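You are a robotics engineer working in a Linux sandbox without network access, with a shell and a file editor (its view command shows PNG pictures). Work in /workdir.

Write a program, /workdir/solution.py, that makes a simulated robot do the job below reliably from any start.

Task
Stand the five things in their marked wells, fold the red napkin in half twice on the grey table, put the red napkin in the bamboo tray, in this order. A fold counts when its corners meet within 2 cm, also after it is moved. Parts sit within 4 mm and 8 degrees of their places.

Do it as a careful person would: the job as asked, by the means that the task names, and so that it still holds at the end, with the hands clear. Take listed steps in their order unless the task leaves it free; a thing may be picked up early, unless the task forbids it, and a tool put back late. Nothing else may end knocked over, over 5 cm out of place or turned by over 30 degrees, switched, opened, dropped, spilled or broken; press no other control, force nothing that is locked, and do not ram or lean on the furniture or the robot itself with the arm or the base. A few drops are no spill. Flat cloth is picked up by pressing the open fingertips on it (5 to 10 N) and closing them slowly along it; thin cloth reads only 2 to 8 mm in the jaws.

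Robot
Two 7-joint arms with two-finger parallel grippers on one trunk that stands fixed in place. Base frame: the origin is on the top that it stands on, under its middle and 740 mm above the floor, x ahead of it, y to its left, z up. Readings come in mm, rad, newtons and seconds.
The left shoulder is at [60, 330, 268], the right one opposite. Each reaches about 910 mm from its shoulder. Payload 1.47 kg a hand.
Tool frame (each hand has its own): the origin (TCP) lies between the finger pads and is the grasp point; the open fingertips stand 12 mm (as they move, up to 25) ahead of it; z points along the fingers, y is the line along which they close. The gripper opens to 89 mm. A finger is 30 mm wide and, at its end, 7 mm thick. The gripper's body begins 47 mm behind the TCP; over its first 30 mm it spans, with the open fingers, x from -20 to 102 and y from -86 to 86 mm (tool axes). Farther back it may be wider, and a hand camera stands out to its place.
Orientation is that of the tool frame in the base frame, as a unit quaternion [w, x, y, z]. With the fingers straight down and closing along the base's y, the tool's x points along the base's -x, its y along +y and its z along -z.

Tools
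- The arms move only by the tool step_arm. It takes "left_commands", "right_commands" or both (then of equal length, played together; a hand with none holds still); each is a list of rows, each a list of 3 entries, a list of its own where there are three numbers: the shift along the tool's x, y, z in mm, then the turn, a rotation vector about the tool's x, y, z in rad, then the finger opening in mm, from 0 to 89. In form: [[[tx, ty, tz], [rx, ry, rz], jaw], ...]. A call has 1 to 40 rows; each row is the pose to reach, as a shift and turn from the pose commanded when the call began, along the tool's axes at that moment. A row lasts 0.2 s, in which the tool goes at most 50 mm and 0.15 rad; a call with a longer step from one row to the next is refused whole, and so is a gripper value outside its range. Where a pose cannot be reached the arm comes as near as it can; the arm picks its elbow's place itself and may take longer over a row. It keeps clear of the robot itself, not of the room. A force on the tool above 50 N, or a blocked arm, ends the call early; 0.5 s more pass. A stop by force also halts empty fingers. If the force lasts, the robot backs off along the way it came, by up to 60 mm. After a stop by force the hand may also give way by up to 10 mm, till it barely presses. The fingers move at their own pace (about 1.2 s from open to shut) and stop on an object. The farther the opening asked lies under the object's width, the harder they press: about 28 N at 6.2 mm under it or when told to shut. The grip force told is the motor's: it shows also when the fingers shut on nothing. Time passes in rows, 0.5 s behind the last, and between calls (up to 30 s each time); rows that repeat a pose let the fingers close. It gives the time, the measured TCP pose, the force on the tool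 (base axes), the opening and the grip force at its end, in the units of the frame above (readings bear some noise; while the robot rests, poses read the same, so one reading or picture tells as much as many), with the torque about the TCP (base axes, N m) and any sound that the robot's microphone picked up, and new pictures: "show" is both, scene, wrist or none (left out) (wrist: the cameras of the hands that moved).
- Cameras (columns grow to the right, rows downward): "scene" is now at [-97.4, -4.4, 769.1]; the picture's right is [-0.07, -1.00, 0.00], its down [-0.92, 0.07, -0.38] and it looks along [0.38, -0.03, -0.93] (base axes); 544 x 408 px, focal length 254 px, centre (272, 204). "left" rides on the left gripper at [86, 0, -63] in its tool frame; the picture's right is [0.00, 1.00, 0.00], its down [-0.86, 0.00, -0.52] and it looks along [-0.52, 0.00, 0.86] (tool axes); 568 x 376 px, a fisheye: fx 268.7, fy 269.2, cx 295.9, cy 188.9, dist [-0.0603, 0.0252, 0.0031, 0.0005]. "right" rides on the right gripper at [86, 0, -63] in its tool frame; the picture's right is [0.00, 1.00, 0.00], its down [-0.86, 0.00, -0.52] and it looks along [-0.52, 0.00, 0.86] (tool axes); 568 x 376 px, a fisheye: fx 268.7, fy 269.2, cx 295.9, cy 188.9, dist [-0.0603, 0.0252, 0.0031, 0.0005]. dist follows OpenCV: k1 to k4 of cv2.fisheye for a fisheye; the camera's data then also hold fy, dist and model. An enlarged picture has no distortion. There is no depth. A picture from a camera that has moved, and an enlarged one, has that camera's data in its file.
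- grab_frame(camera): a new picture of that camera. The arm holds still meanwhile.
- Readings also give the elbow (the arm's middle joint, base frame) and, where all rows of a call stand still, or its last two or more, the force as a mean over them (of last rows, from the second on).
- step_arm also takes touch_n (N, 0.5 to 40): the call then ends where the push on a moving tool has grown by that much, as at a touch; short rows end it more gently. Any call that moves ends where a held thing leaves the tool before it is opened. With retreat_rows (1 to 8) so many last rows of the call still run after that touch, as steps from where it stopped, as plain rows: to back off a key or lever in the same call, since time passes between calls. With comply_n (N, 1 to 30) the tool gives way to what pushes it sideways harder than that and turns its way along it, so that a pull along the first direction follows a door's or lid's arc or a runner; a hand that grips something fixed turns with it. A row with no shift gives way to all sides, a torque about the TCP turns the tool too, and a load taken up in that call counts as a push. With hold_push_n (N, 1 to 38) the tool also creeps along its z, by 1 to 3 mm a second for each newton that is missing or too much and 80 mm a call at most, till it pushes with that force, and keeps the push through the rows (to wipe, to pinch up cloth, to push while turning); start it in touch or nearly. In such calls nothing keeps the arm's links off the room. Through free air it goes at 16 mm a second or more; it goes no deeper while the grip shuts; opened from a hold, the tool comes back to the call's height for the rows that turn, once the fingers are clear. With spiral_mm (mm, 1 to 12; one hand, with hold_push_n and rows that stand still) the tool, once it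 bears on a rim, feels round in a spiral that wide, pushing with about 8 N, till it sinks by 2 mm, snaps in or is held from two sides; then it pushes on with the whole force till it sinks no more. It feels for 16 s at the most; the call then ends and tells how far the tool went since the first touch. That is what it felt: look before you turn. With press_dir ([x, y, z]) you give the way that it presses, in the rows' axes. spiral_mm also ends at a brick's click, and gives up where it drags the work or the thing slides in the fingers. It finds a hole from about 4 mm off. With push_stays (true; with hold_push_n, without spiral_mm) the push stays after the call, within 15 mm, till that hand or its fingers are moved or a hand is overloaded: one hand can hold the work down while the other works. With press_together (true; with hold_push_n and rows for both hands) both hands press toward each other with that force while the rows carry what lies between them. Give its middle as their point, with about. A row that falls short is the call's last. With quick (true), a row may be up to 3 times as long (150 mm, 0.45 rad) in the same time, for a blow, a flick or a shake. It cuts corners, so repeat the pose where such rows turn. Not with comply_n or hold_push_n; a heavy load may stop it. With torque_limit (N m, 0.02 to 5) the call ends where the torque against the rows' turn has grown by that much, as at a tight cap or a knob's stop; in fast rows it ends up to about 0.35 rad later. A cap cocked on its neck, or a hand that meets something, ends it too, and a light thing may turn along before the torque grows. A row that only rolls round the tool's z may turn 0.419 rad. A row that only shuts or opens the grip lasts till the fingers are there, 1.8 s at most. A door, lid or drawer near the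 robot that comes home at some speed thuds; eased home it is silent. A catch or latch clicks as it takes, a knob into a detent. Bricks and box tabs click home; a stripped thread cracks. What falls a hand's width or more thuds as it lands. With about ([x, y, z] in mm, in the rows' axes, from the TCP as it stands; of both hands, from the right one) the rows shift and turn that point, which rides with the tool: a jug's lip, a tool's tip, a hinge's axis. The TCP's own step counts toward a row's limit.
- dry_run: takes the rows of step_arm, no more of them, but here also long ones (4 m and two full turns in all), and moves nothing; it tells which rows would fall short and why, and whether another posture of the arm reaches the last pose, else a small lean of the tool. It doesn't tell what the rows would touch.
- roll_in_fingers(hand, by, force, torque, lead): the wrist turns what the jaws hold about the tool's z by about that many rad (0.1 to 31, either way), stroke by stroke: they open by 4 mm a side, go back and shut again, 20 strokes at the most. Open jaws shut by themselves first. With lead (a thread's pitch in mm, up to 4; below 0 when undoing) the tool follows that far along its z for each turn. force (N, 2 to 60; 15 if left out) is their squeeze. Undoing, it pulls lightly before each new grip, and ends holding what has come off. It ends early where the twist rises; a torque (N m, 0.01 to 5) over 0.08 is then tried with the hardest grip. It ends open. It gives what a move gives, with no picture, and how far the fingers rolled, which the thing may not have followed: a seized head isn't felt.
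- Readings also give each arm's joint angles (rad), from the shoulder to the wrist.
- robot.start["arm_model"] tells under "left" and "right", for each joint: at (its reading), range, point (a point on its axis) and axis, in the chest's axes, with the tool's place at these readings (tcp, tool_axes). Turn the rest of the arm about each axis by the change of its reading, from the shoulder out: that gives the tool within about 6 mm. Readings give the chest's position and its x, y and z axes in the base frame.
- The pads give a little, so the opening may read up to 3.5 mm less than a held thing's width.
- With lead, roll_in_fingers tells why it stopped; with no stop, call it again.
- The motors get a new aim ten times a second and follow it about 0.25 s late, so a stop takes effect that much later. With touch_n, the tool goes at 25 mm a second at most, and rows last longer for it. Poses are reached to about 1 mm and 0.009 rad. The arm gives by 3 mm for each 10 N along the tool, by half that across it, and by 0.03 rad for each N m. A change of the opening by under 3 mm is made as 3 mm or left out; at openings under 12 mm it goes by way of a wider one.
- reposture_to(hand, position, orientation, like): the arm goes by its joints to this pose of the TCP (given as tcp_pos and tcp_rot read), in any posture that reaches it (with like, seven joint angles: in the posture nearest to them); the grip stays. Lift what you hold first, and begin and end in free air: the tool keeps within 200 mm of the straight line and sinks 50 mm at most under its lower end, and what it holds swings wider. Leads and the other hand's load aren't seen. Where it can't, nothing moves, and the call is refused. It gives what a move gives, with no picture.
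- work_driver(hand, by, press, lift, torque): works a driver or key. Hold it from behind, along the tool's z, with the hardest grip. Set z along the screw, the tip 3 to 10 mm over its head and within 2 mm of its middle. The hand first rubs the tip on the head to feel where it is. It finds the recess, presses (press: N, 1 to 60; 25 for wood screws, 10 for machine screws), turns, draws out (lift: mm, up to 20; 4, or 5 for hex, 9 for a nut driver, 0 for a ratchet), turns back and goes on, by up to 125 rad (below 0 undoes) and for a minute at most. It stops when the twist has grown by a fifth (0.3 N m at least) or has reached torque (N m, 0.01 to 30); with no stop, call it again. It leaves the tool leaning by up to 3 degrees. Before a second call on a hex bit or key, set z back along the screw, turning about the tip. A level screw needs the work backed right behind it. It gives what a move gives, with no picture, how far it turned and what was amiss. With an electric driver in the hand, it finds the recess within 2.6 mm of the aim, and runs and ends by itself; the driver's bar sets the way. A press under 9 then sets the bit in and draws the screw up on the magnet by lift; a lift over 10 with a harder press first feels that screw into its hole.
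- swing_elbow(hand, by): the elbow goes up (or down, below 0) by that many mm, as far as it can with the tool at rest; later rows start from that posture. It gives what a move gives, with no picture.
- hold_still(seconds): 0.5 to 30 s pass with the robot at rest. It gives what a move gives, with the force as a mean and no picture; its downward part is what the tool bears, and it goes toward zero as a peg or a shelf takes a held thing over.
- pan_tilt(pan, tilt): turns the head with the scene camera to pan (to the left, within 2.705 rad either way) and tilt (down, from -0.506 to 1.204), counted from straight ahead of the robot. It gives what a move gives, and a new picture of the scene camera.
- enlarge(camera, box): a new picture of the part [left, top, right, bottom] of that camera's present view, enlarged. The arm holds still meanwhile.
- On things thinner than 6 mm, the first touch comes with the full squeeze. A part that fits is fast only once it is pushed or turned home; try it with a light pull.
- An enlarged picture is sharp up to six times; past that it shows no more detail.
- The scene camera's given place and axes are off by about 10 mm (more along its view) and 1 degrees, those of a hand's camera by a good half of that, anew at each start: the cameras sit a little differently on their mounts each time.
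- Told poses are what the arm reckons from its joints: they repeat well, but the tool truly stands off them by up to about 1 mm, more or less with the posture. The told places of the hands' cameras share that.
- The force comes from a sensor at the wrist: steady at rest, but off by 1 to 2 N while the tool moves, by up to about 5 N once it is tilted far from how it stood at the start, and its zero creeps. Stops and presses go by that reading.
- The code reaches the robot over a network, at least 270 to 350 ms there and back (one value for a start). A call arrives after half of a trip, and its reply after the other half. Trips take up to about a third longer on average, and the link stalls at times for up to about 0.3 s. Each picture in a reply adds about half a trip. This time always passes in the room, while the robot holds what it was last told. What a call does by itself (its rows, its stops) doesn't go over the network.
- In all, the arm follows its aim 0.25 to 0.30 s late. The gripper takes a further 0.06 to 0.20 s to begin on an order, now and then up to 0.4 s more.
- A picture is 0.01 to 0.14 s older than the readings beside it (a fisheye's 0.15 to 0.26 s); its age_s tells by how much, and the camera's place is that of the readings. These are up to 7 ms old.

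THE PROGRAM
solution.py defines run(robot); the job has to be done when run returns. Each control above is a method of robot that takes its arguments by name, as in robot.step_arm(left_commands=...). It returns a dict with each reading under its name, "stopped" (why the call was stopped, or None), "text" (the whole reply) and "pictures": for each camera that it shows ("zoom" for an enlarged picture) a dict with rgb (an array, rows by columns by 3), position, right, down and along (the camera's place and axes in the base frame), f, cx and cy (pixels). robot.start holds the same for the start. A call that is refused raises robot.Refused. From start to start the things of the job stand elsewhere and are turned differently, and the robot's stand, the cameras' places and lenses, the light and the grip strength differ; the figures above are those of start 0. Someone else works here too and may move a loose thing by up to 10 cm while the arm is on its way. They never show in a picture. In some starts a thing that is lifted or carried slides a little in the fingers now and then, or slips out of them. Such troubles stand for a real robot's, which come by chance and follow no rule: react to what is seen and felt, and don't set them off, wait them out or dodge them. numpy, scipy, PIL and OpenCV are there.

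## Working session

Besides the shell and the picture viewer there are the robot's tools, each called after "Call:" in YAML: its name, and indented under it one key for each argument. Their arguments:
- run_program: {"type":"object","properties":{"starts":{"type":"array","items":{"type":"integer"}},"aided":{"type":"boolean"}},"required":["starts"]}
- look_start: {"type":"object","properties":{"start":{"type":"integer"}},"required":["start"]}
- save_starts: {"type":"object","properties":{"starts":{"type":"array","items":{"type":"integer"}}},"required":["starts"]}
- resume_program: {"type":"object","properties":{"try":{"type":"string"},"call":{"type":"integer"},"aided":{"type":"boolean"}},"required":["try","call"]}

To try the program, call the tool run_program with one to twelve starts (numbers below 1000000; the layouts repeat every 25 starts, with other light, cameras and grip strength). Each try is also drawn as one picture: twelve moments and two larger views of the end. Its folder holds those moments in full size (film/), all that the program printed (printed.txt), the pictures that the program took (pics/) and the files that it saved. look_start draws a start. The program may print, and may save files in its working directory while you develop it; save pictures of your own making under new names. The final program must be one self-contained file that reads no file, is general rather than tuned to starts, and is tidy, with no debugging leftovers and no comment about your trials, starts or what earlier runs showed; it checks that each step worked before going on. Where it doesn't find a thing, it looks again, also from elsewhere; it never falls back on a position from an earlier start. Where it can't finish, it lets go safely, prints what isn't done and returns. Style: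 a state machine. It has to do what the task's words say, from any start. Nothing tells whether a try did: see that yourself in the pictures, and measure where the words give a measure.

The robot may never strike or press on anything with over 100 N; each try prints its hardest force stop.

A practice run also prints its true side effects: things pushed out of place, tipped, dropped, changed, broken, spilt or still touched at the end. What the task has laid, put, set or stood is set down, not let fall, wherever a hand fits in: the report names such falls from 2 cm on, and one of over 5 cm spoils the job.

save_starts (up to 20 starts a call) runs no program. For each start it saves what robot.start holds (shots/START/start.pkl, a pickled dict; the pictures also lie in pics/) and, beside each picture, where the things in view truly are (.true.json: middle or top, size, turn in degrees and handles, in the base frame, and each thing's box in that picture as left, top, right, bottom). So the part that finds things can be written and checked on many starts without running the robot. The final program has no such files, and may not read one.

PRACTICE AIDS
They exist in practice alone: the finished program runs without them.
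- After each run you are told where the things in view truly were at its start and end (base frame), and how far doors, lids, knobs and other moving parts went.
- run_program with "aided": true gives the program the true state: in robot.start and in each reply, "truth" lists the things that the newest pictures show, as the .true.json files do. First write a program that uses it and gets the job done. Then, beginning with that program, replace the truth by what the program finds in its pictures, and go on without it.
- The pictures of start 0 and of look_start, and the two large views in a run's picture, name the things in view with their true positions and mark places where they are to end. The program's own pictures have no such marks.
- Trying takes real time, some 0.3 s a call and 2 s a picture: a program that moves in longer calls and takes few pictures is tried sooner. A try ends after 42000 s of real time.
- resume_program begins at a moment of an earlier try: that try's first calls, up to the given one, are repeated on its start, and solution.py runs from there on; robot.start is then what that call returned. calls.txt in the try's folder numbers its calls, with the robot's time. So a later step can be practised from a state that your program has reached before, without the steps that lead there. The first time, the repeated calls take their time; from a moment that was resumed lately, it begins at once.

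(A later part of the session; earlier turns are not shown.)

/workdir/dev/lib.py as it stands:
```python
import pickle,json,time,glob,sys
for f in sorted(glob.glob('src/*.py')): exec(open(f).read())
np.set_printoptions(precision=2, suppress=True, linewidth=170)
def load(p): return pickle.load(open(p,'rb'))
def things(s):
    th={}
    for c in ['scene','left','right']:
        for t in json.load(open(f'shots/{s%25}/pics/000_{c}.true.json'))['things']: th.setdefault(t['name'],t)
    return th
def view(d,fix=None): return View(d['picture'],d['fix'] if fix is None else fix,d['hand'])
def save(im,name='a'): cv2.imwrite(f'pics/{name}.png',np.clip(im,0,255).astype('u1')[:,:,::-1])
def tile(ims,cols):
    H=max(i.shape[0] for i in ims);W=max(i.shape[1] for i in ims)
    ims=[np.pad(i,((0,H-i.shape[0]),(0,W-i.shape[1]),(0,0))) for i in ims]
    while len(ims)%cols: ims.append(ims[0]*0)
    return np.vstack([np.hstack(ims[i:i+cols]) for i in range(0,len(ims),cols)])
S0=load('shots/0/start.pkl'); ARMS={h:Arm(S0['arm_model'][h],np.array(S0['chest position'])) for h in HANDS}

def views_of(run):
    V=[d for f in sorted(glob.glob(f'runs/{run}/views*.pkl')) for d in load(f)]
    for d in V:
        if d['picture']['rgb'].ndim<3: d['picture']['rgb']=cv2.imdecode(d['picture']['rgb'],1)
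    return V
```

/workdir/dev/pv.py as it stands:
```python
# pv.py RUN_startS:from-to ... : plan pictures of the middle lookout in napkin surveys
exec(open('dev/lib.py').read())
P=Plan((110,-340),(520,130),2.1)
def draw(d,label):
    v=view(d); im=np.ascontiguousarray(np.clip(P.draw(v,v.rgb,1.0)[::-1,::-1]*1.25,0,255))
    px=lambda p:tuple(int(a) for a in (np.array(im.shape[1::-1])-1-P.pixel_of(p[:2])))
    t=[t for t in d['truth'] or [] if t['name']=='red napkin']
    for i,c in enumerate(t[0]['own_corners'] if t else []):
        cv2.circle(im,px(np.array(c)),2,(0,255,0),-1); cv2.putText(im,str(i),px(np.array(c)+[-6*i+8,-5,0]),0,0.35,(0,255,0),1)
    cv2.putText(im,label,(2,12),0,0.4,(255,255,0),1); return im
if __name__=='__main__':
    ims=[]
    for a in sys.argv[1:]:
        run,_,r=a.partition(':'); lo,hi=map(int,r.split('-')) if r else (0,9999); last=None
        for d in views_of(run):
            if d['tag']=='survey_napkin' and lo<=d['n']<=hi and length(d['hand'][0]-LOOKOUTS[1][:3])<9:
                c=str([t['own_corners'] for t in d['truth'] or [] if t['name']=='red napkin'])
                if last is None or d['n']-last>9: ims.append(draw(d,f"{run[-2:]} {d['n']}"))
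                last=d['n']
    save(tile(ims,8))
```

```bash
cd /workdir && for s in 42 43 44 45; do echo "=== $s"; sed -n '/feel_table_edge/,$p' runs/060_start$s/log.txt | grep -v "STATE survey_n\|   square\|   feel\|SNAP\|edges\|STATE spread" | cut -c1-200; done; grep -h "Trouble" runs/060_start3[6-9]/log.txt runs/060_start4[0-5]/log.txt | sort | uniq -c
```

```text
=== 42
STATE feel_table_edge 299.5 call 173
   TRUE [[287, -110, 1], [208, -35, 29], [278, 32, 1], [426, -142, 1]] 0.32 top 55.0 max 244.0
   pinch y {'left': ([309.0, 12.0], -1.6, 'corner', 2, 37), 'right': ([424.0, -119.0], 5.9, 'corner', 3, 23)}
   pinched [2.3, 1.9]
   TRUE [[475, -188, 1], [156, -240, 1], [128, 93, 1], [440, 90, 1]] 0.89 top 32.0 max 447.0
   pinch edge {'left': ([132.0, 52.0], 3.0, 'corner', 2, 41), 'right': ([162.0, -210.0], 3.3, 'corner', 1, 31)}
   pinched [2.3, 2.3]
   TRUE [[492, -157, 1], [170, -216, 1], [157, 110, 1], [482, 103, 5]] 0.88 top 20.0 max 446.0
   pinch edge {'left': ([166.0, 74.0], 3.2, 'corner', 2, 37), 'right': ([178.0, -188.0], 3.3, 'corner', 1, 29)}
   pinched [2.3, 2.3]
   TRUE [[491, -179, 1], [161, -224, 4], [169, 100, 1], [493, 80, 6]] 0.91 top 20.0 max 450.0
   pinch edge {'left': ([178.0, 63.0], 3.2, 'corner', 2, 38), 'right': ([173.0, -197.0], 3.2, 'corner', 1, 29)}
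   pinched [2.3, 2.3]
   TRUE [[494, -174, 1], [166, -236, 3], [161, 91, 1], [489, 85, 6]] 0.91 top 20.0 max 455.0
   pinch edge {'left': ([168.0, 53.0], 3.1, 'corner', 2, 39), 'right': ([176.0, -211.0], 3.2, 'corner', 1, 27)}
   pinched [2.3, 2.3]
   TRUE [[493, -181, 1], [170, -233, 3], [170, 101, 1], [498, 81, 8]] 0.91 top 18.0 max 454.0
   pinch edge {'left': ([459.0, 75.0], 4.5, 'corner', 3, 39), 'right': ([199.0, 83.0], -1.6, 'corner', 2, 34)}
   pinched [2.3, 2.3]
   TRUE [[479, 117, 1], [489, -219, 5], [157, -222, 1], [155, 104, 8]] 0.98 top 8.0 max 468.0
STATE fold_once 717.2 call 357
   pinch half {'left': ([310.0, 91.0], 4.8, 'corner', 3, 155), 'right': ([326.0, -213.0], 4.8, 'corner', 1, 163)}
   pinched [1.9, 1.9]
   TRUE [[136, 67, 3], [473, 66, 7], [473, 66, 1], [138, 64, 1]] 0.51 top 15.0 max 337.0
STATE slide_out 779.0 call 376
   TRUE [[188, 70, 3], [526, 66, 1], [523, 65, -10], [189, 67, 1]] 0.5 top 12.0 max 338.0
STATE fold_again 818.8 call 390
   scooped [2.7, 2.3]
   TRUE [[186, 72, 1], [182, 69, 1], [186, 68, 4], [186, 69, 1]] 0.26 top 13.0 max 5.0
STATE slide_out 876.8 call 417
   TRUE [[367, 81, 1], [363, 79, 2], [367, 77, 5], [366, 78, 1]] 0.26 top 8.0 max 6.0
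STATE stow 922.2 call 431
   scooped [4.6, 3.0]
   TRUE [[370, 84, 1], [367, 81, 1], [371, 80, 5], [369, 80, 1]] 0.25 top 8.0 max 6.0
   TRUE [[370, 84, 1], [367, 81, 1], [371, 80, 5], [369, 80, 1]] 0.25 top 8.0 max 6.0
   pinch y {'right': ([398.0, -73.0], 4.7, 'corner', 2, 155)}
   pinched [2.7]
   TRUE [[329, -191, 1], [340, 27, 2], [337, 69, 1], [358, -177, 12]] 0.37 top 38.0 max 260.0
Not done: the napkin is not folded twice; the napkin is not in the tray.
=== 43
STATE feel_table_edge 422.3 call 229
   TRUE [[300, -71, 1], [216, -1, 23], [323, 92, 1], [412, -85, 1]] 0.33 top 58.0 max 214.0
   pinch y {'left': ([348.0, 66.0], -1.9, 'corner', 2, 36), 'right': ([437.0, -74.0], 6.1, 'corner', 3, 28)}
   pinched [2.3, 2.0]
   TRUE [[466, -203, 1], [222, -239, 1], [182, 94, 1], [480, 55, 2]] 0.82 top 36.0 max 411.0
   pinch edge {'left': ([192.0, 58.0], 0.1, 'corner', 2, 37), 'right': ([228.0, -206.0], 3.3, 'corner', 1, 34)}
   pinched [2.0, 2.0]
   TRUE [[495, -241, 6], [163, -233, 1], [168, 102, 1], [496, 91, 1]] 0.99 top 7.0 max 474.0
   pinch edge {'left': ([176.0, 67.0], -0.0, 'corner', 2, 35), 'right': ([175.0, -203.0], 3.2, 'corner', 1, 32)}
   pinched [2.0, 2.0]
   TRUE [[500, -239, 6], [167, -233, 2], [166, 97, 1], [495, 91, 1]] 0.98 top 7.0 max 474.0
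STATE fold_once 634.7 call 320
   pinch half {'left': ([326.0, 76.0], -1.5, 'corner', 2, 161), 'right': ([332.0, -224.0], -1.5, 'corner', 1, 166)}
   pinched [2.0, 2.0]
   TRUE [[473, 65, 10], [458, 64, 1], [125, 49, 1], [142, 61, 1]] 0.51 top 23.0 max 348.0
   TRUE [[473, 65, 10], [458, 64, 1], [125, 49, 1], [142, 61, 1]] 0.51 top 23.0 max 348.0
   pinch edge {'left': ([163.0, -84.0], 1.6, 'corner', 2, 138), 'right': ([434.0, -84.0], 1.5, 'corner', 1, 150)}
   pinched [2.3, 2.0]
   TRUE [[247, -241, 1], [303, -233, 1], [307, 99, 1], [274, 45, 1]] 0.46 top 26.0 max 345.0
   pinch edge {'left': ([167.0, 58.0], 3.2, 'corner', 3, 108), 'right': ([156.0, -200.0], 3.0, 'corner', 0, 100)}
   pinched [2.0, 2.6]
   TRUE [[272, -250, 2], [286, -257, 1], [346, 67, 1], [251, 41, 1]] 0.46 top 41.0 max 330.0
   pinch y {'left': ([325.0, 34.0], -3.2, 'corner', 2, 39), 'right': ([283.0, -221.0], 5.9, 'corner', 0, 31)}
   pinched [2.0, 1.7]
   TRUE [[417, 68, 1], [296, -73, 1], [158, 91, 4], [258, -143, 4]] 0.32 top 40.0 max 264.0
   pinch y {'left': ([155.0, 82.0], 4.4, 'corner', 2, 10), 'right': ([225.0, -118.0], 0.7, 'corner', 3, 41)}
   pinched [1.7, 2.0]
   TRUE [[399, 66, 1], [209, 38, 1], [203, -278, 19], [410, -194, 3]] 0.7 top 25.0 max 396.0
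Not done: the napkin is not folded twice; the napkin is not in the tray.
=== 44
STATE feel_table_edge 271.2 call 148
   TRUE [[243, -77, 1], [164, -22, 23], [229, 43, 1], [378, -119, 1]] 0.31 top 54.0 max 236.0
   pinch y {'left': ([314.0, 30.0], 1.4, 'corner', 2, 86), 'right': ([387.0, -88.0], 6.2, 'corner', 3, 32)}
   pinched [2.0, 2.4]
   TRUE [[451, -148, 1], [245, -151, 1], [200, 41, 1], [459, 61, 1]] 0.61 top 32.0 max 314.0
   pinch y {'left': ([261.0, 0.0], 0.0, 'corner', 2, 73), 'right': ([255.0, -187.0], -0.0, 'corner', 1, 37)}
   pinched [4.0, 2.4]
Trouble: a hand fell short with the napkin
STATE recover 424.8 call 207
STATE lay_down 424.8 call 207
STATE locate_tray 439.1 call 212
STATE feel_table_edge 449.9 call 216
   TRUE [[427, -25, 1], [343, -14, 17], [268, -6, 1], [205, 60, 4]] 0.27 top 47.0 max 238.0
   pinch y {'left': ([209.0, 6.0], 1.5, 'corner', 3, 54), 'right': ([393.0, -20.0], 1.4, 'corner', 0, 35)}
   pinched [2.0, 4.4]
   TRUE [[490, -22, 14], [386, -237, 1], [187, -263, 1], [188, -31, 1]] 0.68 top 29.0 max 387.0
   pinch y {'left': ([193.0, -31.0], -0.8, 'corner', 3, 5), 'right': ([400.0, -25.0], 4.6, 'corner', 0, 90)}
   pinched [2.4, 2.0]
   TRUE [[400, 6, 1], [488, -206, 3], [173, -127, 1], [241, 87, 1]] 0.63 top 37.0 max 383.0
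   pinch y {'left': ([430.0, 46.0], 0.4, 'corner', 0, 50), 'right': ([457.0, -123.0], 6.2, 'corner', 1, 88)}
   pinched [3.3, 2.0]
   TRUE [[317, 20, 1], [531, 61, -13], [479, -214, 1], [227, -87, 3]] 0.62 top 32.0 max 338.0
   pinch y {'left': ([267.0, -129.0], 1.2, 'corner', 3, 58), 'right': ([455.0, -192.0], 1.2, 'corner', 2, 32)}
   pinched [2.4, 2.4]
   TRUE [[145, 48, 8], [469, 43, 1], [468, -262, 1], [222, -194, 1]] 0.79 top 34.0 max 448.0
   pinch edge {'left': ([160.0, 15.0], 0.2, 'corner', 0, 37), 'right': ([218.0, -231.0], 3.7, 'corner', 3, 37)}
   pinched [2.4, 2.0]
   TRUE [[168, 106, 3], [488, 7, 1], [384, -175, 1], [185, -174, 2]] 0.78 top 27.0 max 354.0
Not done: the napkin is not folded twice; the napkin is not in the tray.
=== 45
STATE feel_table_edge 263.4 call 148
   TRUE [[264, -87, 1], [178, -21, 21], [260, 77, 1], [402, -99, 3]] 0.3 top 51.0 max 238.0
   pinch y {'left': ([185.0, -7.0], 0.7, 'corner', 1, 16), 'right': ([364.0, -88.0], -1.5, 'corner', 3, 39)}
   pinched [2.0, 2.3]
   TRUE [[267, -56, 1], [167, -262, 4], [303, 22, 1], [479, -256, 2]] 0.44 top 39.0 max 329.0
   pinch y {'left': ([316.0, -11.0], -2.3, 'corner', 2, 35), 'right': ([453.0, -195.0], 6.7, 'corner', 3, 66)}
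   pinched [2.3, 2.0]
   TRUE [[464, -185, 1], [180, -223, 1], [234, 92, 1], [419, 64, 1]] 0.76 top 30.0 max 373.0
   pinch edge {'left': ([216.0, 64.0], 3.2, 'corner', 2, 33), 'right': ([193.0, -197.0], 3.0, 'corner', 1, 29)}
   pinched [3.6, 2.3]
   TRUE [[481, -211, 1], [154, -214, 2], [203, 90, 1], [455, 110, 12]] 0.93 top 16.0 max 442.0
   pinch y {'left': ([454.0, 83.0], -2.8, 'corner', 3, 28), 'right': ([466.0, -180.0], 6.3, 'corner', 0, 34)}
   pinched [2.3, 2.3]
   TRUE [[476, 90, 1], [465, -239, 1], [145, -224, 1], [154, 86, 8]] 0.97 top 14.0 max 456.0
   pinch edge {'left': ([437.0, 78.0], 4.7, 'corner', 0, 41), 'right': ([174.0, 90.0], -1.0, 'corner', 3, 21)}
   pinched [2.3, 2.0]
   TRUE [[159, 95, 1], [493, 87, 1], [480, -236, 1], [160, -226, 10]] 0.97 top 10.0 max 461.0
   pinch edge {'left': ([454.0, 77.0], 4.7, 'corner', 1, 40), 'right': ([189.0, 81.0], -1.5, 'corner', 0, 33)}
   pinched [2.3, 2.3]
   TRUE [[161, -234, 1], [159, 95, 2], [486, 92, 1], [487, -234, 11]] 0.98 top 11.0 max 465.0
STATE fold_once 691.7 call 320
   pinch half {'left': ([320.0, 78.0], -1.6, 'corner', 1, 162), 'right': ([326.0, -223.0], -1.6, 'corner', 3, 161)}
   pinched [2.0, 2.0]
   TRUE [[475, 64, 1], [140, 66, 1], [143, 65, 2], [470, 62, 12]] 0.5 top 15.0 max 335.0
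STATE slide_out 756.0 call 339
   TRUE [[515, 66, -8], [182, 53, 1], [186, 50, 2], [513, 64, 11]] 0.52 top 12.0 max 333.0
STATE slide_out 796.6 call 353
   TRUE [[517, 68, -10], [185, 52, 1], [188, 49, 2], [517, 65, 10]] 0.51 top 12.0 max 333.0
STATE fold_again 836.7 call 367
   scooped [2.3, 2.0]
   TRUE [[185, 58, 6], [177, 51, 1], [182, 49, 2], [176, 54, 1]] 0.26 top 15.0 max 12.0
STATE slide_out 892.9 call 394
   TRUE [[372, 78, 6], [363, 73, 1], [367, 70, 2], [362, 76, 1]] 0.27 top 9.0 max 11.0
STATE stow 938.2 call 408
   scooped [12.1, 3.2]
   TRUE [[371, 77, 5], [360, 70, 1], [365, 68, 2], [360, 73, 1]] 0.27 top 9.0 max 14.0
STATE stow 990.9 call 434
   scooped [12.1, 3.2]
   TRUE [[370, 74, 5], [359, 67, 1], [364, 65, 2], [358, 70, 1]] 0.26 top 9.0 max 14.0
STATE stow 1043.7 call 460
   scooped [12.1, 4.3]
   TRUE [[370, 74, 5], [359, 66, 1], [364, 64, 2], [358, 69, 1]] 0.26 top 9.0 max 14.0
STATE stow 1097.8 call 486
   scooped [12.1, 3.2]
STATE check_tray 1141.8 call 508
   TRUE [[252, 320, 7], [253, 316, 6], [257, 254, 6], [249, 251, 6]] 0.26 top 38.0 max 69.0
   TRUE [[252, 320, 7], [253, 316, 6], [257, 254, 6], [249, 251, 6]] 0.26 top 38.0 max 69.0
   TRUE [[252, 320, 7], [253, 316, 6], [257, 254, 6], [249, 251, 6]] 0.26 top 38.0 max 69.0
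   pinch y {'right': ([403.0, 207.0], 6.3, 'corner', 2, 153)}
   pinched [2.0]
   TRUE [[266, -72, 4], [240, -79, 1], [351, -69, 1], [388, -85, 1]] 0.22 top 45.0 max 148.0
Not done: the napkin is not folded twice; the napkin is not in the tray.
      1 Trouble: a hand fell short of its goal
      1 Trouble: a hand fell short with the napkin
      2 Trouble: stopped in row 5 (right hand): the held thing left the tool; the commanded pose is now the measured one
      1 Trouble: stopped in row 7 (right hand): the held thing left the tool; the commanded pose is now the measured one
```

```bash
cd /workdir && cat dev/pv3.py; N=8 CELL=2.2 python3 dev/pv3.py 060 36 37 38 39 40 41 42 43 44 45
```

```text
# pv3.py RUN [starts]: one row per start, one picture per napkin survey, with the pinches that followed
import sys,re,os,glob
args=sys.argv[1:]; sys.argv=sys.argv[:1]
exec(open('dev/pv.py').read().split("if __name__")[0].replace('Plan((110,-340),(520,130),2.1)','Plan((100,-340),(520,160),float(os.environ.get("CELL",1.9)))'))
rows=[]; N=int(os.environ.get('N',6))
for d in sorted(glob.glob(f'runs/{args[0]}_*'),key=lambda d:int(d.split('start')[1])):
    s=d.split('start')[1]
    if args[1:] and s not in args[1:]: continue
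    pin=[]; n=0
    for l in open(d+'/log.txt'):
        m=re.match(r'STATE \w+ [\d.]+ call (\d+)',l)
        if m: n=int(m[1])
        if l.startswith('   pinch '): pin.append((n,eval(l[l.index('{'):])))
    ims=[]; last=None
    for v in views_of(os.path.basename(d)):
        if v['tag']=='survey_napkin' and length(v['hand'][0]-LOOKOUTS[1][:3])<9:
            if last is None or v['n']-last>9:
                im=draw(v,f"{s} {v['n']}"); px=lambda p:tuple(int(a) for a in (np.array(im.shape[1::-1])-1-P.pixel_of(p[:2])))
                for n,ps in pin:
                    if 0<=n-v['n']<7:
                        for h,p in ps.items():
                            c=np.array(p[0]); u=22*unit(p[1]+PI/2); cv2.line(im,px(c-u),px(c+u),(0,255,255) if h=='left' else (255,255,255),2)
                ims.append(im)
            last=v['n']
    ims=ims[int(os.environ.get('FROM',0)):][:N]
    if ims: rows+=ims+[ims[0]*0]*(N-len(ims))
save(tile(rows,int(os.environ.get('COLS',N))))
```

```bash
cd /workdir && N=8 CELL=2.1 python3 dev/pv3.py 060 36 37 38 39 40 41 && cp pics/a.png pics/b.png &&  N=8 CELL=2.1 python3 dev/pv3.py 060 42 43 44 45
```

```text
(no output)
```

View /workdir/pics/b.png

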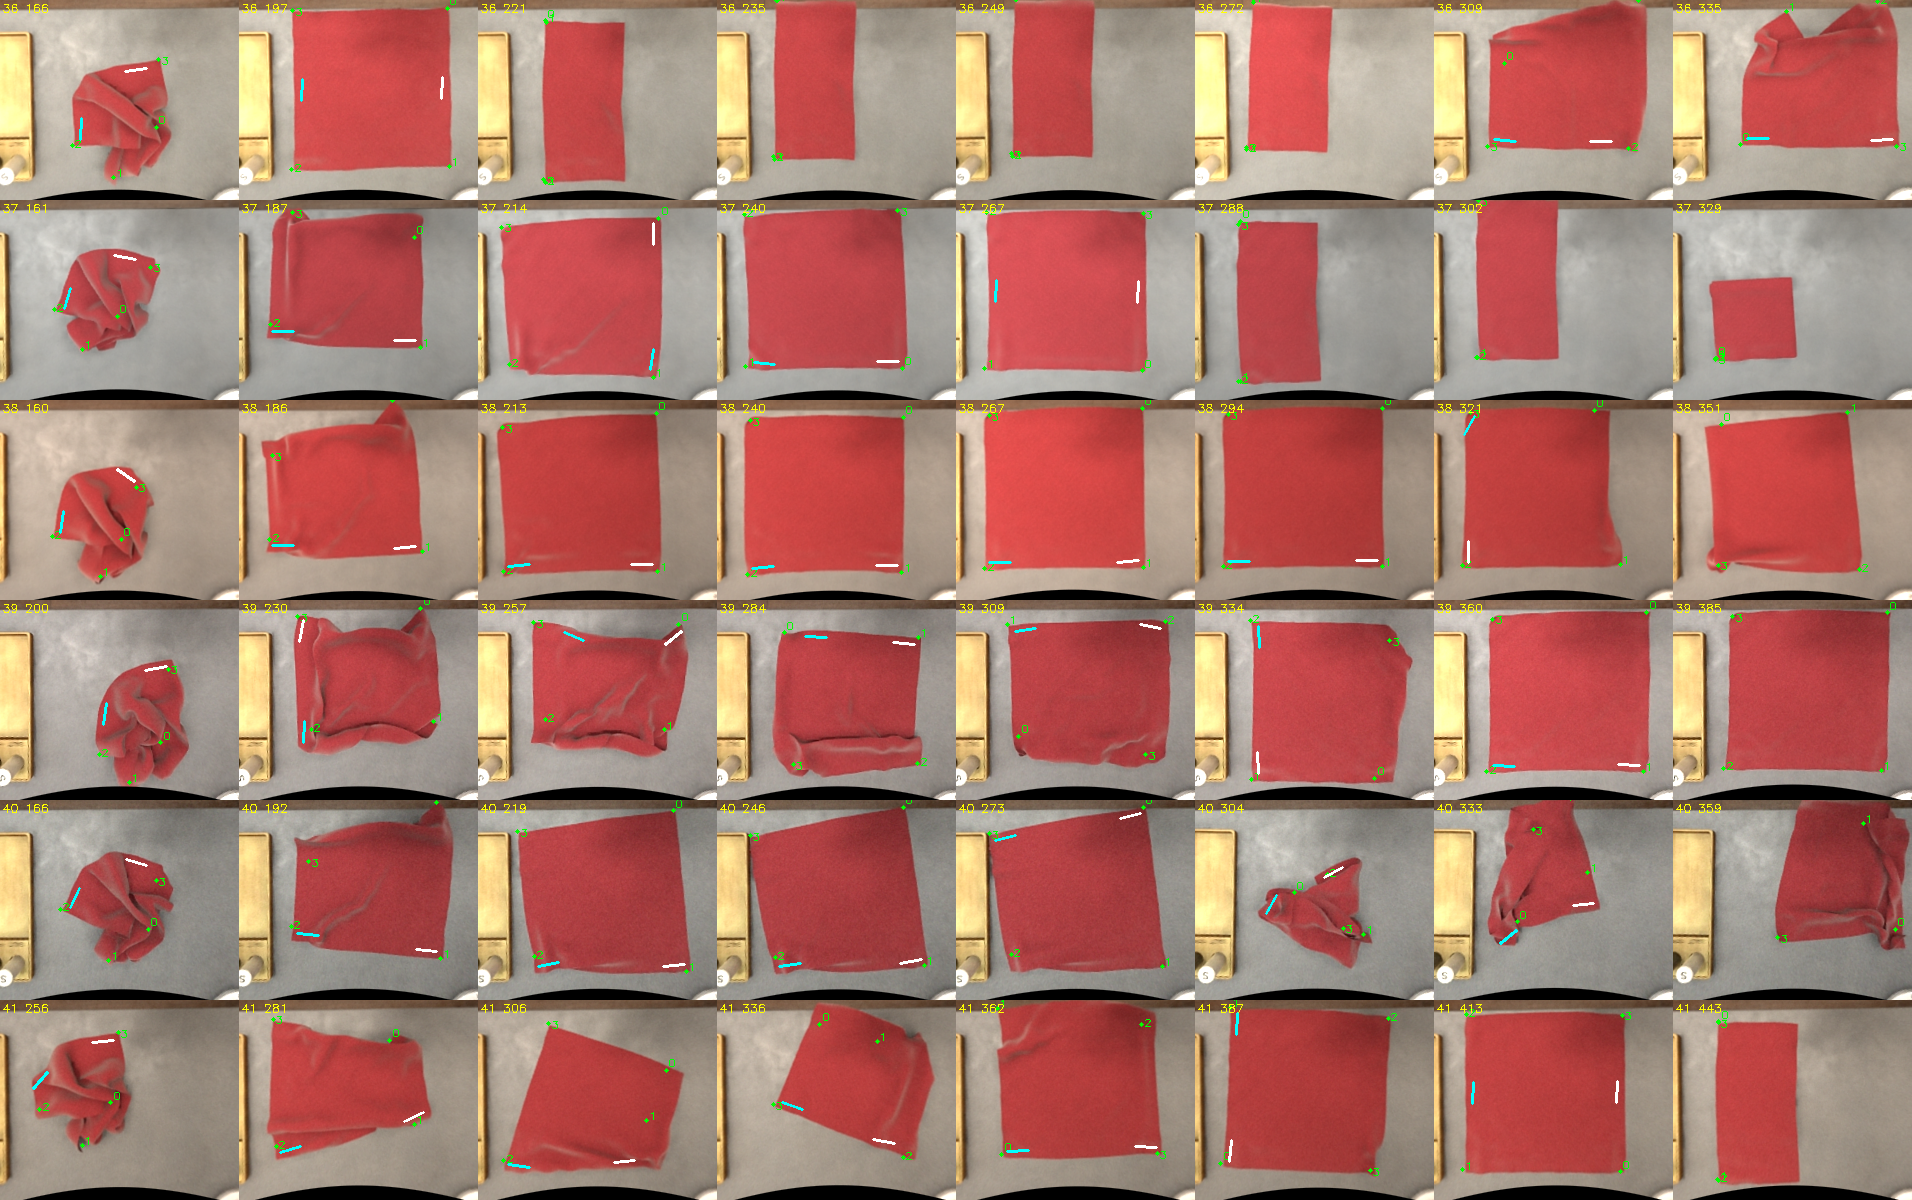

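View /workdir/pics/a.png

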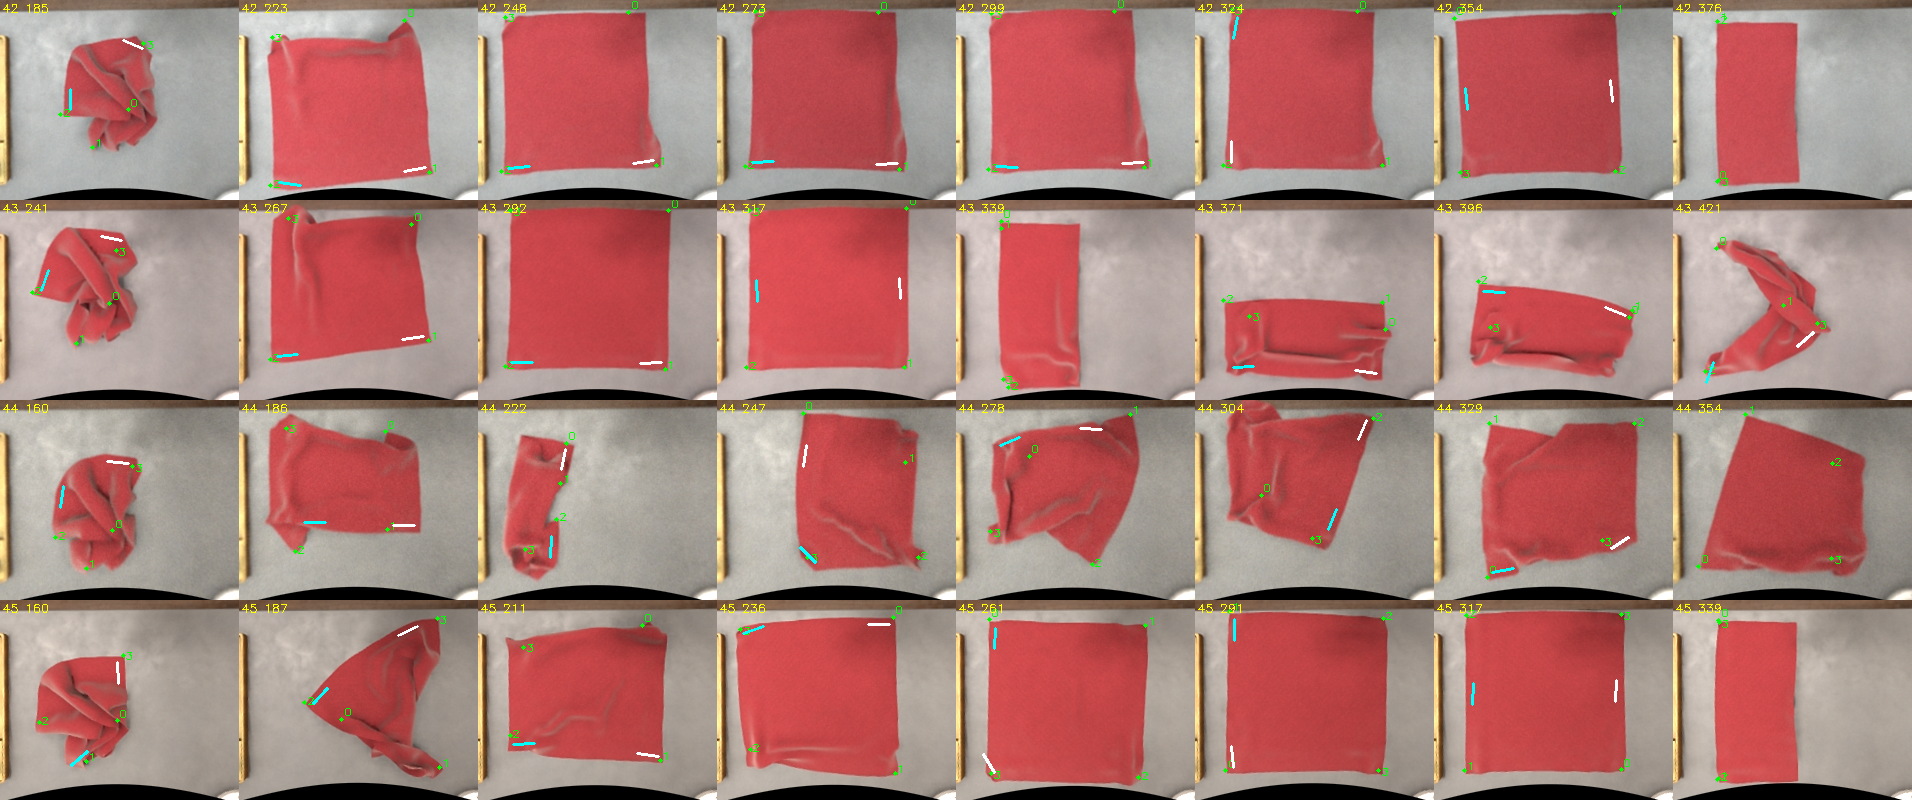

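```bash
cd /workdir && cat dev/vw.py; python3 dev/vw.py 060_start36:before:scooped 060_start41:before:scooped w=400 cols=4
```

```text
"""vw.py RUN[:tagfilter] ... : tiles saved views"""
import sys
exec(open('dev/lib.py').read())
ims=[]; cols=4; W=320
for a in sys.argv[1:]:
    if a.startswith("w="): W=int(a[2:])
for a in sys.argv[1:]:
    if a.startswith('cols='): cols=int(a[5:]); continue
    if a.startswith('w='): W=int(a[2:]); continue
    run,*f=a.split(':')
    for d in views_of(run):
        if f and not any(x==d['tag'] or x==str(d['n']) for x in f): continue
        im=np.ascontiguousarray(d['picture']['rgb']).astype('u1'); im=cv2.resize(im,(W,int(im.shape[0]*W/im.shape[1])),interpolation=cv2.INTER_AREA)
        im=(255*(im/255.)**0.7).astype('u1')
        cv2.putText(im,f"{run.replace('_start',' s')} {d['n']} {d['tag']}",(3,12),0,0.4,(255,255,0),1); ims.append(im)
save(tile(ims,cols))
```

View /workdir/pics/a.png

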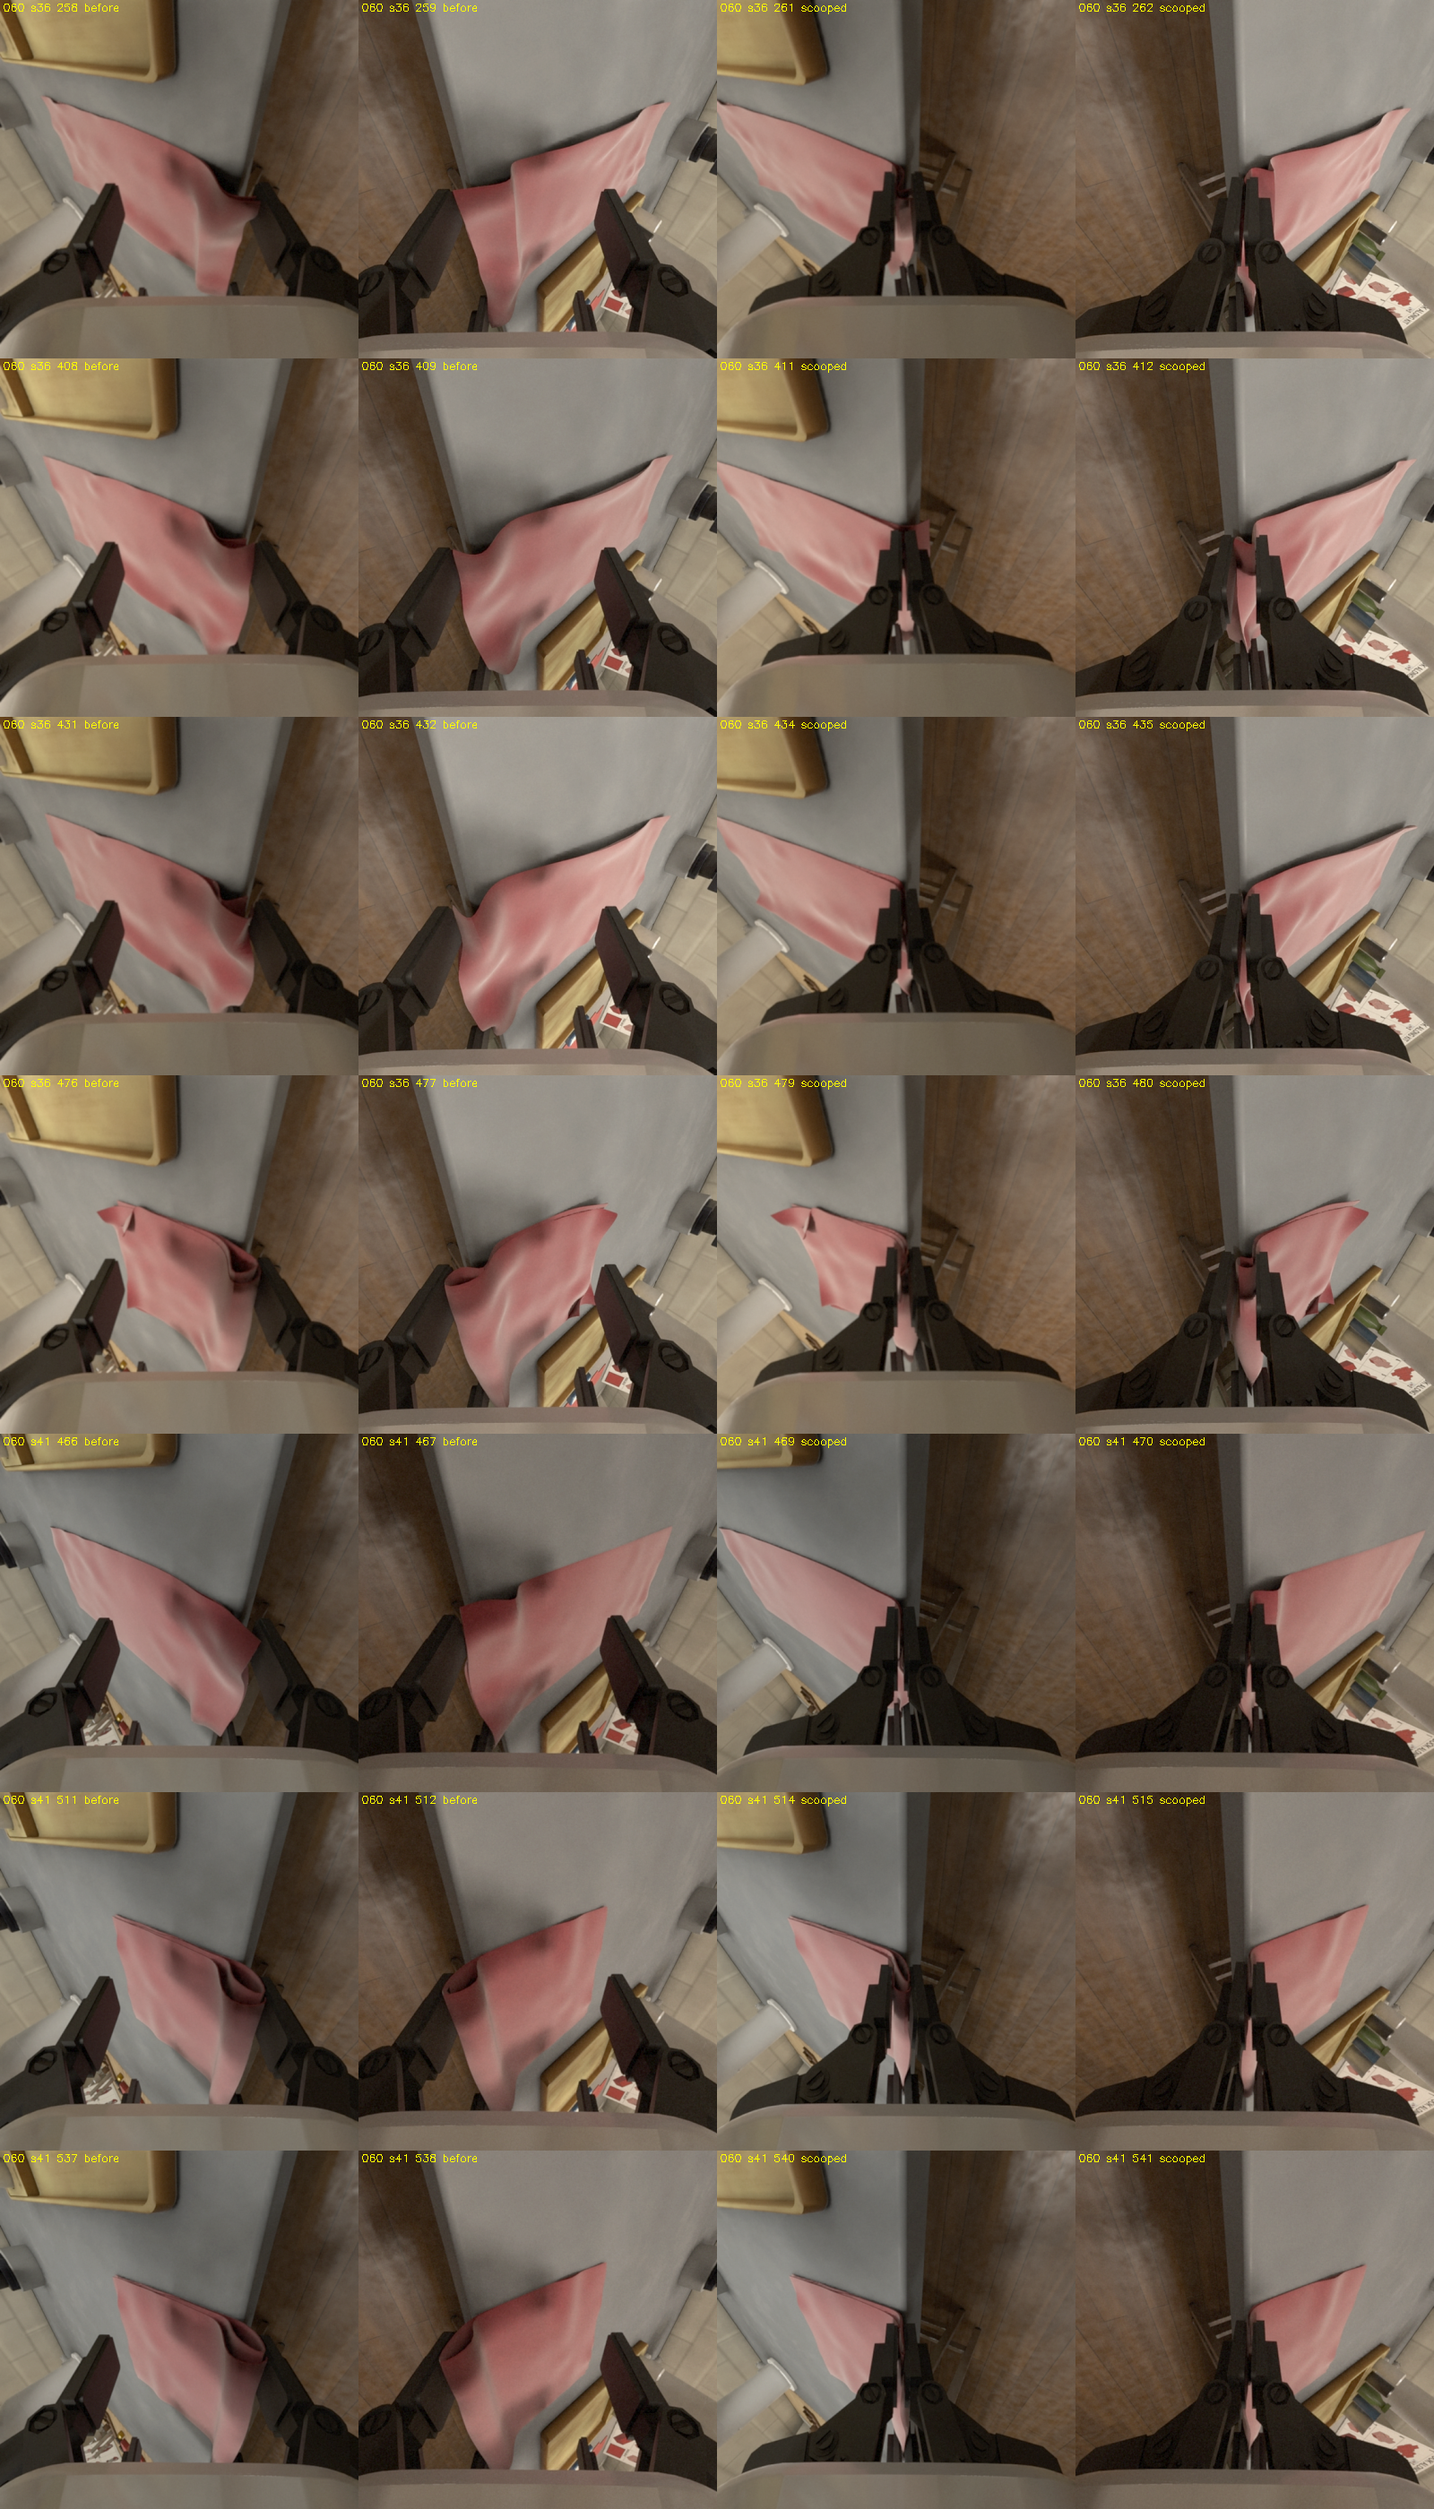

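```bash
cd /workdir && for s in 36 37 41 42 45; do echo == $s; grep "SNAP\|STATE fold_again\|STATE stow" runs/060_start$s/log.txt | cut -c1-150; done; grep -A1 "^25[2-7] \|^260 " runs/060_start36/calls.log | cut -c1-260
```

```text
== 36
STATE fold_again 520.1 call 249
   SNAP before [[517, 37, 17], [514, 35, 12], [189, 41, 1], [196, 43, 5]] max 328.0 [83.6, 83.6]
   SNAP scooped [[518, 36, 23], [513, 33, 15], [199, 48, 1], [206, 50, 5]] max 320.0 [10.3, 2.0]
   SNAP down [[518, 36, 23], [513, 33, 15], [199, 48, 1], [206, 50, 5]] max 320.0 [10.3, 2.0]
   SNAP laid [[520, 37, -31], [512, 37, -32], [203, 51, 1], [209, 52, 5]] max 319.0 [27.9, 27.9]
STATE fold_again 886.0 call 399
   SNAP before [[185, 35, 1], [188, 37, 3], [510, 37, 7], [505, 37, 6]] max 325.0 [84.0, 83.6]
   SNAP scooped [[192, 37, 1], [196, 40, 2], [502, 30, 6], [513, 34, -13]] max 321.0 [2.4, 13.2]
   SNAP down [[192, 37, 1], [196, 40, 2], [502, 30, 6], [513, 34, -13]] max 321.0 [2.4, 13.2]
   SNAP laid [[194, 35, 1], [197, 38, 2], [514, 28, -22], [512, 37, -14]] max 321.0 [28.4, 27.9]
STATE fold_again 933.9 call 422
   SNAP before [[194, 35, 1], [197, 38, 2], [508, 27, 0], [505, 35, 4]] max 314.0 [84.5, 84.5]
   SNAP scooped [[198, 38, 1], [209, 46, 2], [507, 26, 13], [503, 9, -6]] max 309.0 [3.3, 3.5]
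   SNAP down [[193, 37, 1], [203, 45, 1], [229, 36, 23], [242, 17, 4]] max 53.0 [2.9, 3.5]
   SNAP laid [[193, 37, 1], [203, 45, 2], [191, 37, 21], [231, 20, 21]] max 46.0 [27.9, 27.9]
STATE stow 1035.0 call 464
   SNAP before [[359, 34, 1], [369, 43, 1], [357, 34, 20], [397, 20, 21]] max 45.0 [84.0, 84.0]
   SNAP scooped [[360, 30, 1], [371, 40, 1], [363, 35, 21], [404, 20, 21]] max 49.0 [7.3, 13.2]
   SNAP down [[360, 30, 1], [371, 40, 1], [363, 35, 21], [404, 20, 21]] max 49.0 [7.3, 13.2]
   SNAP laid [[364, 24, 1], [376, 33, 2], [368, 28, 21], [410, 12, 21]] max 52.0 [27.5, 28.4]
== 37
STATE fold_again 694.6 call 302
   SNAP before [[517, 64, 13], [187, 68, 1], [187, 70, 3], [513, 64, 13]] max 330.0 [83.5, 84.2]
   SNAP scooped [[514, 61, 26], [192, 72, 1], [192, 73, 3], [512, 63, 23]] max 323.0 [2.0, 2.3]
   SNAP down [[208, 66, 35], [185, 69, 1], [183, 69, 1], [208, 68, 30]] max 42.0 [2.0, 2.3]
   SNAP laid [[185, 69, 5], [186, 70, 1], [184, 70, 2], [185, 69, 4]] max 4.0 [28.1, 28.4]
STATE stow 802.8 call 343
   SNAP before [[364, 79, 6], [364, 79, 1], [362, 79, 2], [363, 78, 5]] max 5.0 [83.5, 83.5]
   SNAP scooped [[367, 80, 6], [366, 80, 1], [365, 80, 2], [366, 80, 5]] max 5.0 [5.0, 4.3]
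   SNAP down [[253, 330, 11], [254, 331, 6], [253, 332, 7], [252, 331, 10]] max 5.0 [4.3, 4.3]
   SNAP laid [[257, 332, 11], [258, 333, 6], [257, 334, 7], [256, 333, 10]] max 5.0 [27.7, 28.1]
== 41
STATE fold_again 965.8 call 457
   SNAP before [[517, 60, 13], [189, 68, 1], [191, 69, 2], [518, 62, 15]] max 329.0 [83.6, 83.6]
   SNAP scooped [[513, 60, 23], [192, 71, 1], [194, 72, 2], [515, 60, 28]] max 324.0 [2.7, 2.4]
   SNAP down [[210, 65, 34], [186, 69, 1], [188, 70, 2], [209, 64, 37]] max 43.0 [2.4, 2.4]
   SNAP laid [[189, 68, 5], [186, 69, 1], [188, 70, 1], [183, 67, 3]] max 6.0 [27.5, 28.4]
STATE stow 1071.8 call 499
   SNAP before [[368, 77, 4], [364, 79, 1], [366, 80, 1], [361, 77, 3]] max 7.0 [83.6, 84.0]
   SNAP scooped [[365, 76, 5], [361, 77, 1], [363, 78, 1], [359, 75, 3]] max 6.0 [10.9, 3.2]
   SNAP down [[365, 76, 5], [361, 77, 1], [363, 78, 1], [359, 75, 3]] max 6.0 [10.9, 3.2]
   SNAP laid [[370, 78, 5], [364, 77, 1], [366, 78, 1], [362, 76, 3]] max 8.0 [28.4, 27.5]
STATE stow 1124.7 call 525
   SNAP before [[368, 77, 5], [362, 76, 1], [364, 77, 1], [360, 74, 3]] max 9.0 [83.6, 84.0]
   SNAP scooped [[370, 80, 5], [365, 79, 1], [367, 80, 1], [363, 78, 3]] max 8.0 [4.1, 2.7]
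   SNAP down [[370, 80, 5], [365, 79, 1], [367, 80, 1], [363, 78, 3]] max 8.0 [4.1, 2.7]
   SNAP laid [[373, 80, 5], [368, 80, 1], [370, 80, 1], [366, 78, 3]] max 8.0 [27.5, 28.4]
== 42
STATE fold_again 818.8 call 390
   SNAP before [[188, 70, 3], [516, 64, 24], [517, 63, 16], [189, 67, 1]] max 329.0 [84.4, 83.6]
   SNAP scooped [[193, 74, 3], [515, 62, 29], [514, 61, 25], [192, 70, 1]] max 324.0 [2.7, 2.3]
   SNAP down [[187, 72, 6], [209, 66, 37], [210, 65, 35], [187, 69, 1]] max 42.0 [1.9, 1.9]
   SNAP laid [[186, 72, 1], [182, 69, 1], [186, 68, 4], [186, 69, 1]] max 5.0 [28.1, 28.1]
STATE stow 922.2 call 431
   SNAP before [[365, 81, 1], [361, 78, 2], [365, 76, 5], [364, 78, 1]] max 6.0 [83.6, 84.0]
   SNAP scooped [[365, 81, 1], [361, 78, 1], [366, 77, 5], [364, 77, 1]] max 6.0 [4.6, 3.0]
   SNAP down [[365, 81, 1], [361, 78, 1], [366, 77, 5], [364, 78, 1]] max 6.0 [4.6, 3.0]
   SNAP laid [[370, 84, 1], [367, 81, 1], [371, 80, 5], [369, 80, 1]] max 6.0 [28.1, 27.7]
== 45
STATE fold_again 836.7 call 367
   SNAP before [[515, 65, 11], [184, 52, 1], [188, 49, 2], [508, 65, 23]] max 331.0 [83.5, 83.5]
   SNAP scooped [[511, 63, 20], [186, 54, 1], [191, 52, 2], [512, 63, 24]] max 327.0 [2.3, 2.0]
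   SNAP down [[204, 56, 30], [177, 50, 1], [182, 49, 2], [202, 56, 33]] max 41.0 [2.3, 2.0]
   SNAP laid [[185, 58, 6], [177, 51, 1], [182, 49, 2], [176, 54, 1]] max 12.0 [28.4, 28.4]
STATE stow 938.2 call 408
   SNAP before [[369, 77, 6], [360, 72, 1], [365, 69, 2], [360, 75, 1]] max 11.0 [83.5, 83.5]
   SNAP scooped [[366, 75, 6], [357, 69, 1], [362, 67, 2], [357, 72, 1]] max 12.0 [12.1, 3.2]
   SNAP down [[366, 75, 6], [357, 69, 1], [362, 67, 2], [357, 72, 1]] max 12.0 [12.1, 3.2]
   SNAP laid [[371, 77, 5], [360, 70, 1], [365, 68, 2], [360, 73, 1]] max 14.0 [27.5, 28.1]
STATE stow 990.9 call 434
   SNAP before [[370, 77, 6], [359, 69, 1], [364, 67, 2], [358, 72, 1]] max 14.0 [84.1, 84.1]
   SNAP scooped [[366, 74, 5], [356, 67, 1], [360, 64, 2], [355, 69, 1]] max 13.0 [12.1, 3.2]
   SNAP down [[366, 74, 5], [356, 67, 1], [360, 64, 2], [355, 69, 1]] max 13.0 [12.1, 3.2]
   SNAP laid [[370, 74, 5], [359, 67, 1], [364, 65, 2], [358, 70, 1]] max 14.0 [27.5, 27.5]
STATE stow 1043.7 call 460
   SNAP before [[369, 74, 5], [358, 66, 1], [363, 64, 2], [357, 69, 1]] max 14.0 [84.4, 83.5]
   SNAP scooped [[365, 73, 5], [354, 65, 1], [359, 63, 2], [354, 68, 1]] max 14.0 [12.1, 4.3]
   SNAP down [[365, 73, 5], [354, 65, 1], [359, 63, 2], [354, 68, 1]] max 14.0 [12.1, 4.3]
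   SNAP laid [[370, 74, 5], [359, 66, 1], [364, 64, 2], [358, 69, 1]] max 14.0 [27.5, 28.1]
STATE stow 1097.8 call 486
   SNAP before [[368, 73, 6], [358, 65, 1], [362, 63, 2], [357, 68, 1]] max 14.0 [84.4, 83.5]
   SNAP scooped [[365, 72, 5], [354, 64, 1], [359, 62, 2], [354, 67, 1]] max 14.0 [12.1, 3.2]
   SNAP down [[250, 320, 7], [253, 316, 6], [257, 254, 6], [249, 251, 6]] max 69.0 [12.1, 3.2]
   SNAP laid [[252, 320, 7], [253, 316, 6], [257, 254, 6], [249, 251, 6]] max 69.0 [28.1, 28.1]
252 step_arm {'left_commands': 21} real 2077 t=533.1 |l [509.1, 21.8, 155.8] F[0.1, 0.5, -0.3] gap 83.6 gf 0.1 None
253 dry_run {'left_commands': 5, 'right_commands': 5} real 2078
254 hold_still {'seconds': 0.5} real 2080 t=534.7  None
255 grab_frame {'camera': 'right'} real 2082
256 step_arm {'left_commands': 10, 'right_commands': 10} real 2092 t=538.3 |l [485.8, 22.6, -12.0] F[0.4, 0.9, 3.0] gap 84.5 gf 1.9 |r [488.5, -111.2, -12.4] F[-0.6, 1.2, -0.1] gap 83.6 gf 0.1 None
257 step_arm {'left_commands': 8, 'right_commands': 8} real 2108 t=540.7 |l [484.5, 23.2, 38.9] F[-0.1, -0.2, 0.1] gap 83.6 gf 0.0 |r [486.8, -111.4, 39.8] F[-0.2, 0.7, -0.2] gap 83.6 gf 0.0 None
258 enlarge {'camera': 'left', 'box': [110, 90, 480, 340]} real 2111
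--
260 step_arm {'left_commands': 14, 'right_commands': 14} real 2145 t=545.3 |l [515.0, 24.1, 29.2] F[0.0, 0.2, 0.6] gap 10.3 gf 26.1 |r [517.6, -111.5, 28.3] F[-0.5, 0.6, 0.6] gap 2.0 gf 28.3 None
261 enlarge {'camera': 'left', 'box': [110, 90, 480, 340]} real 2149
```

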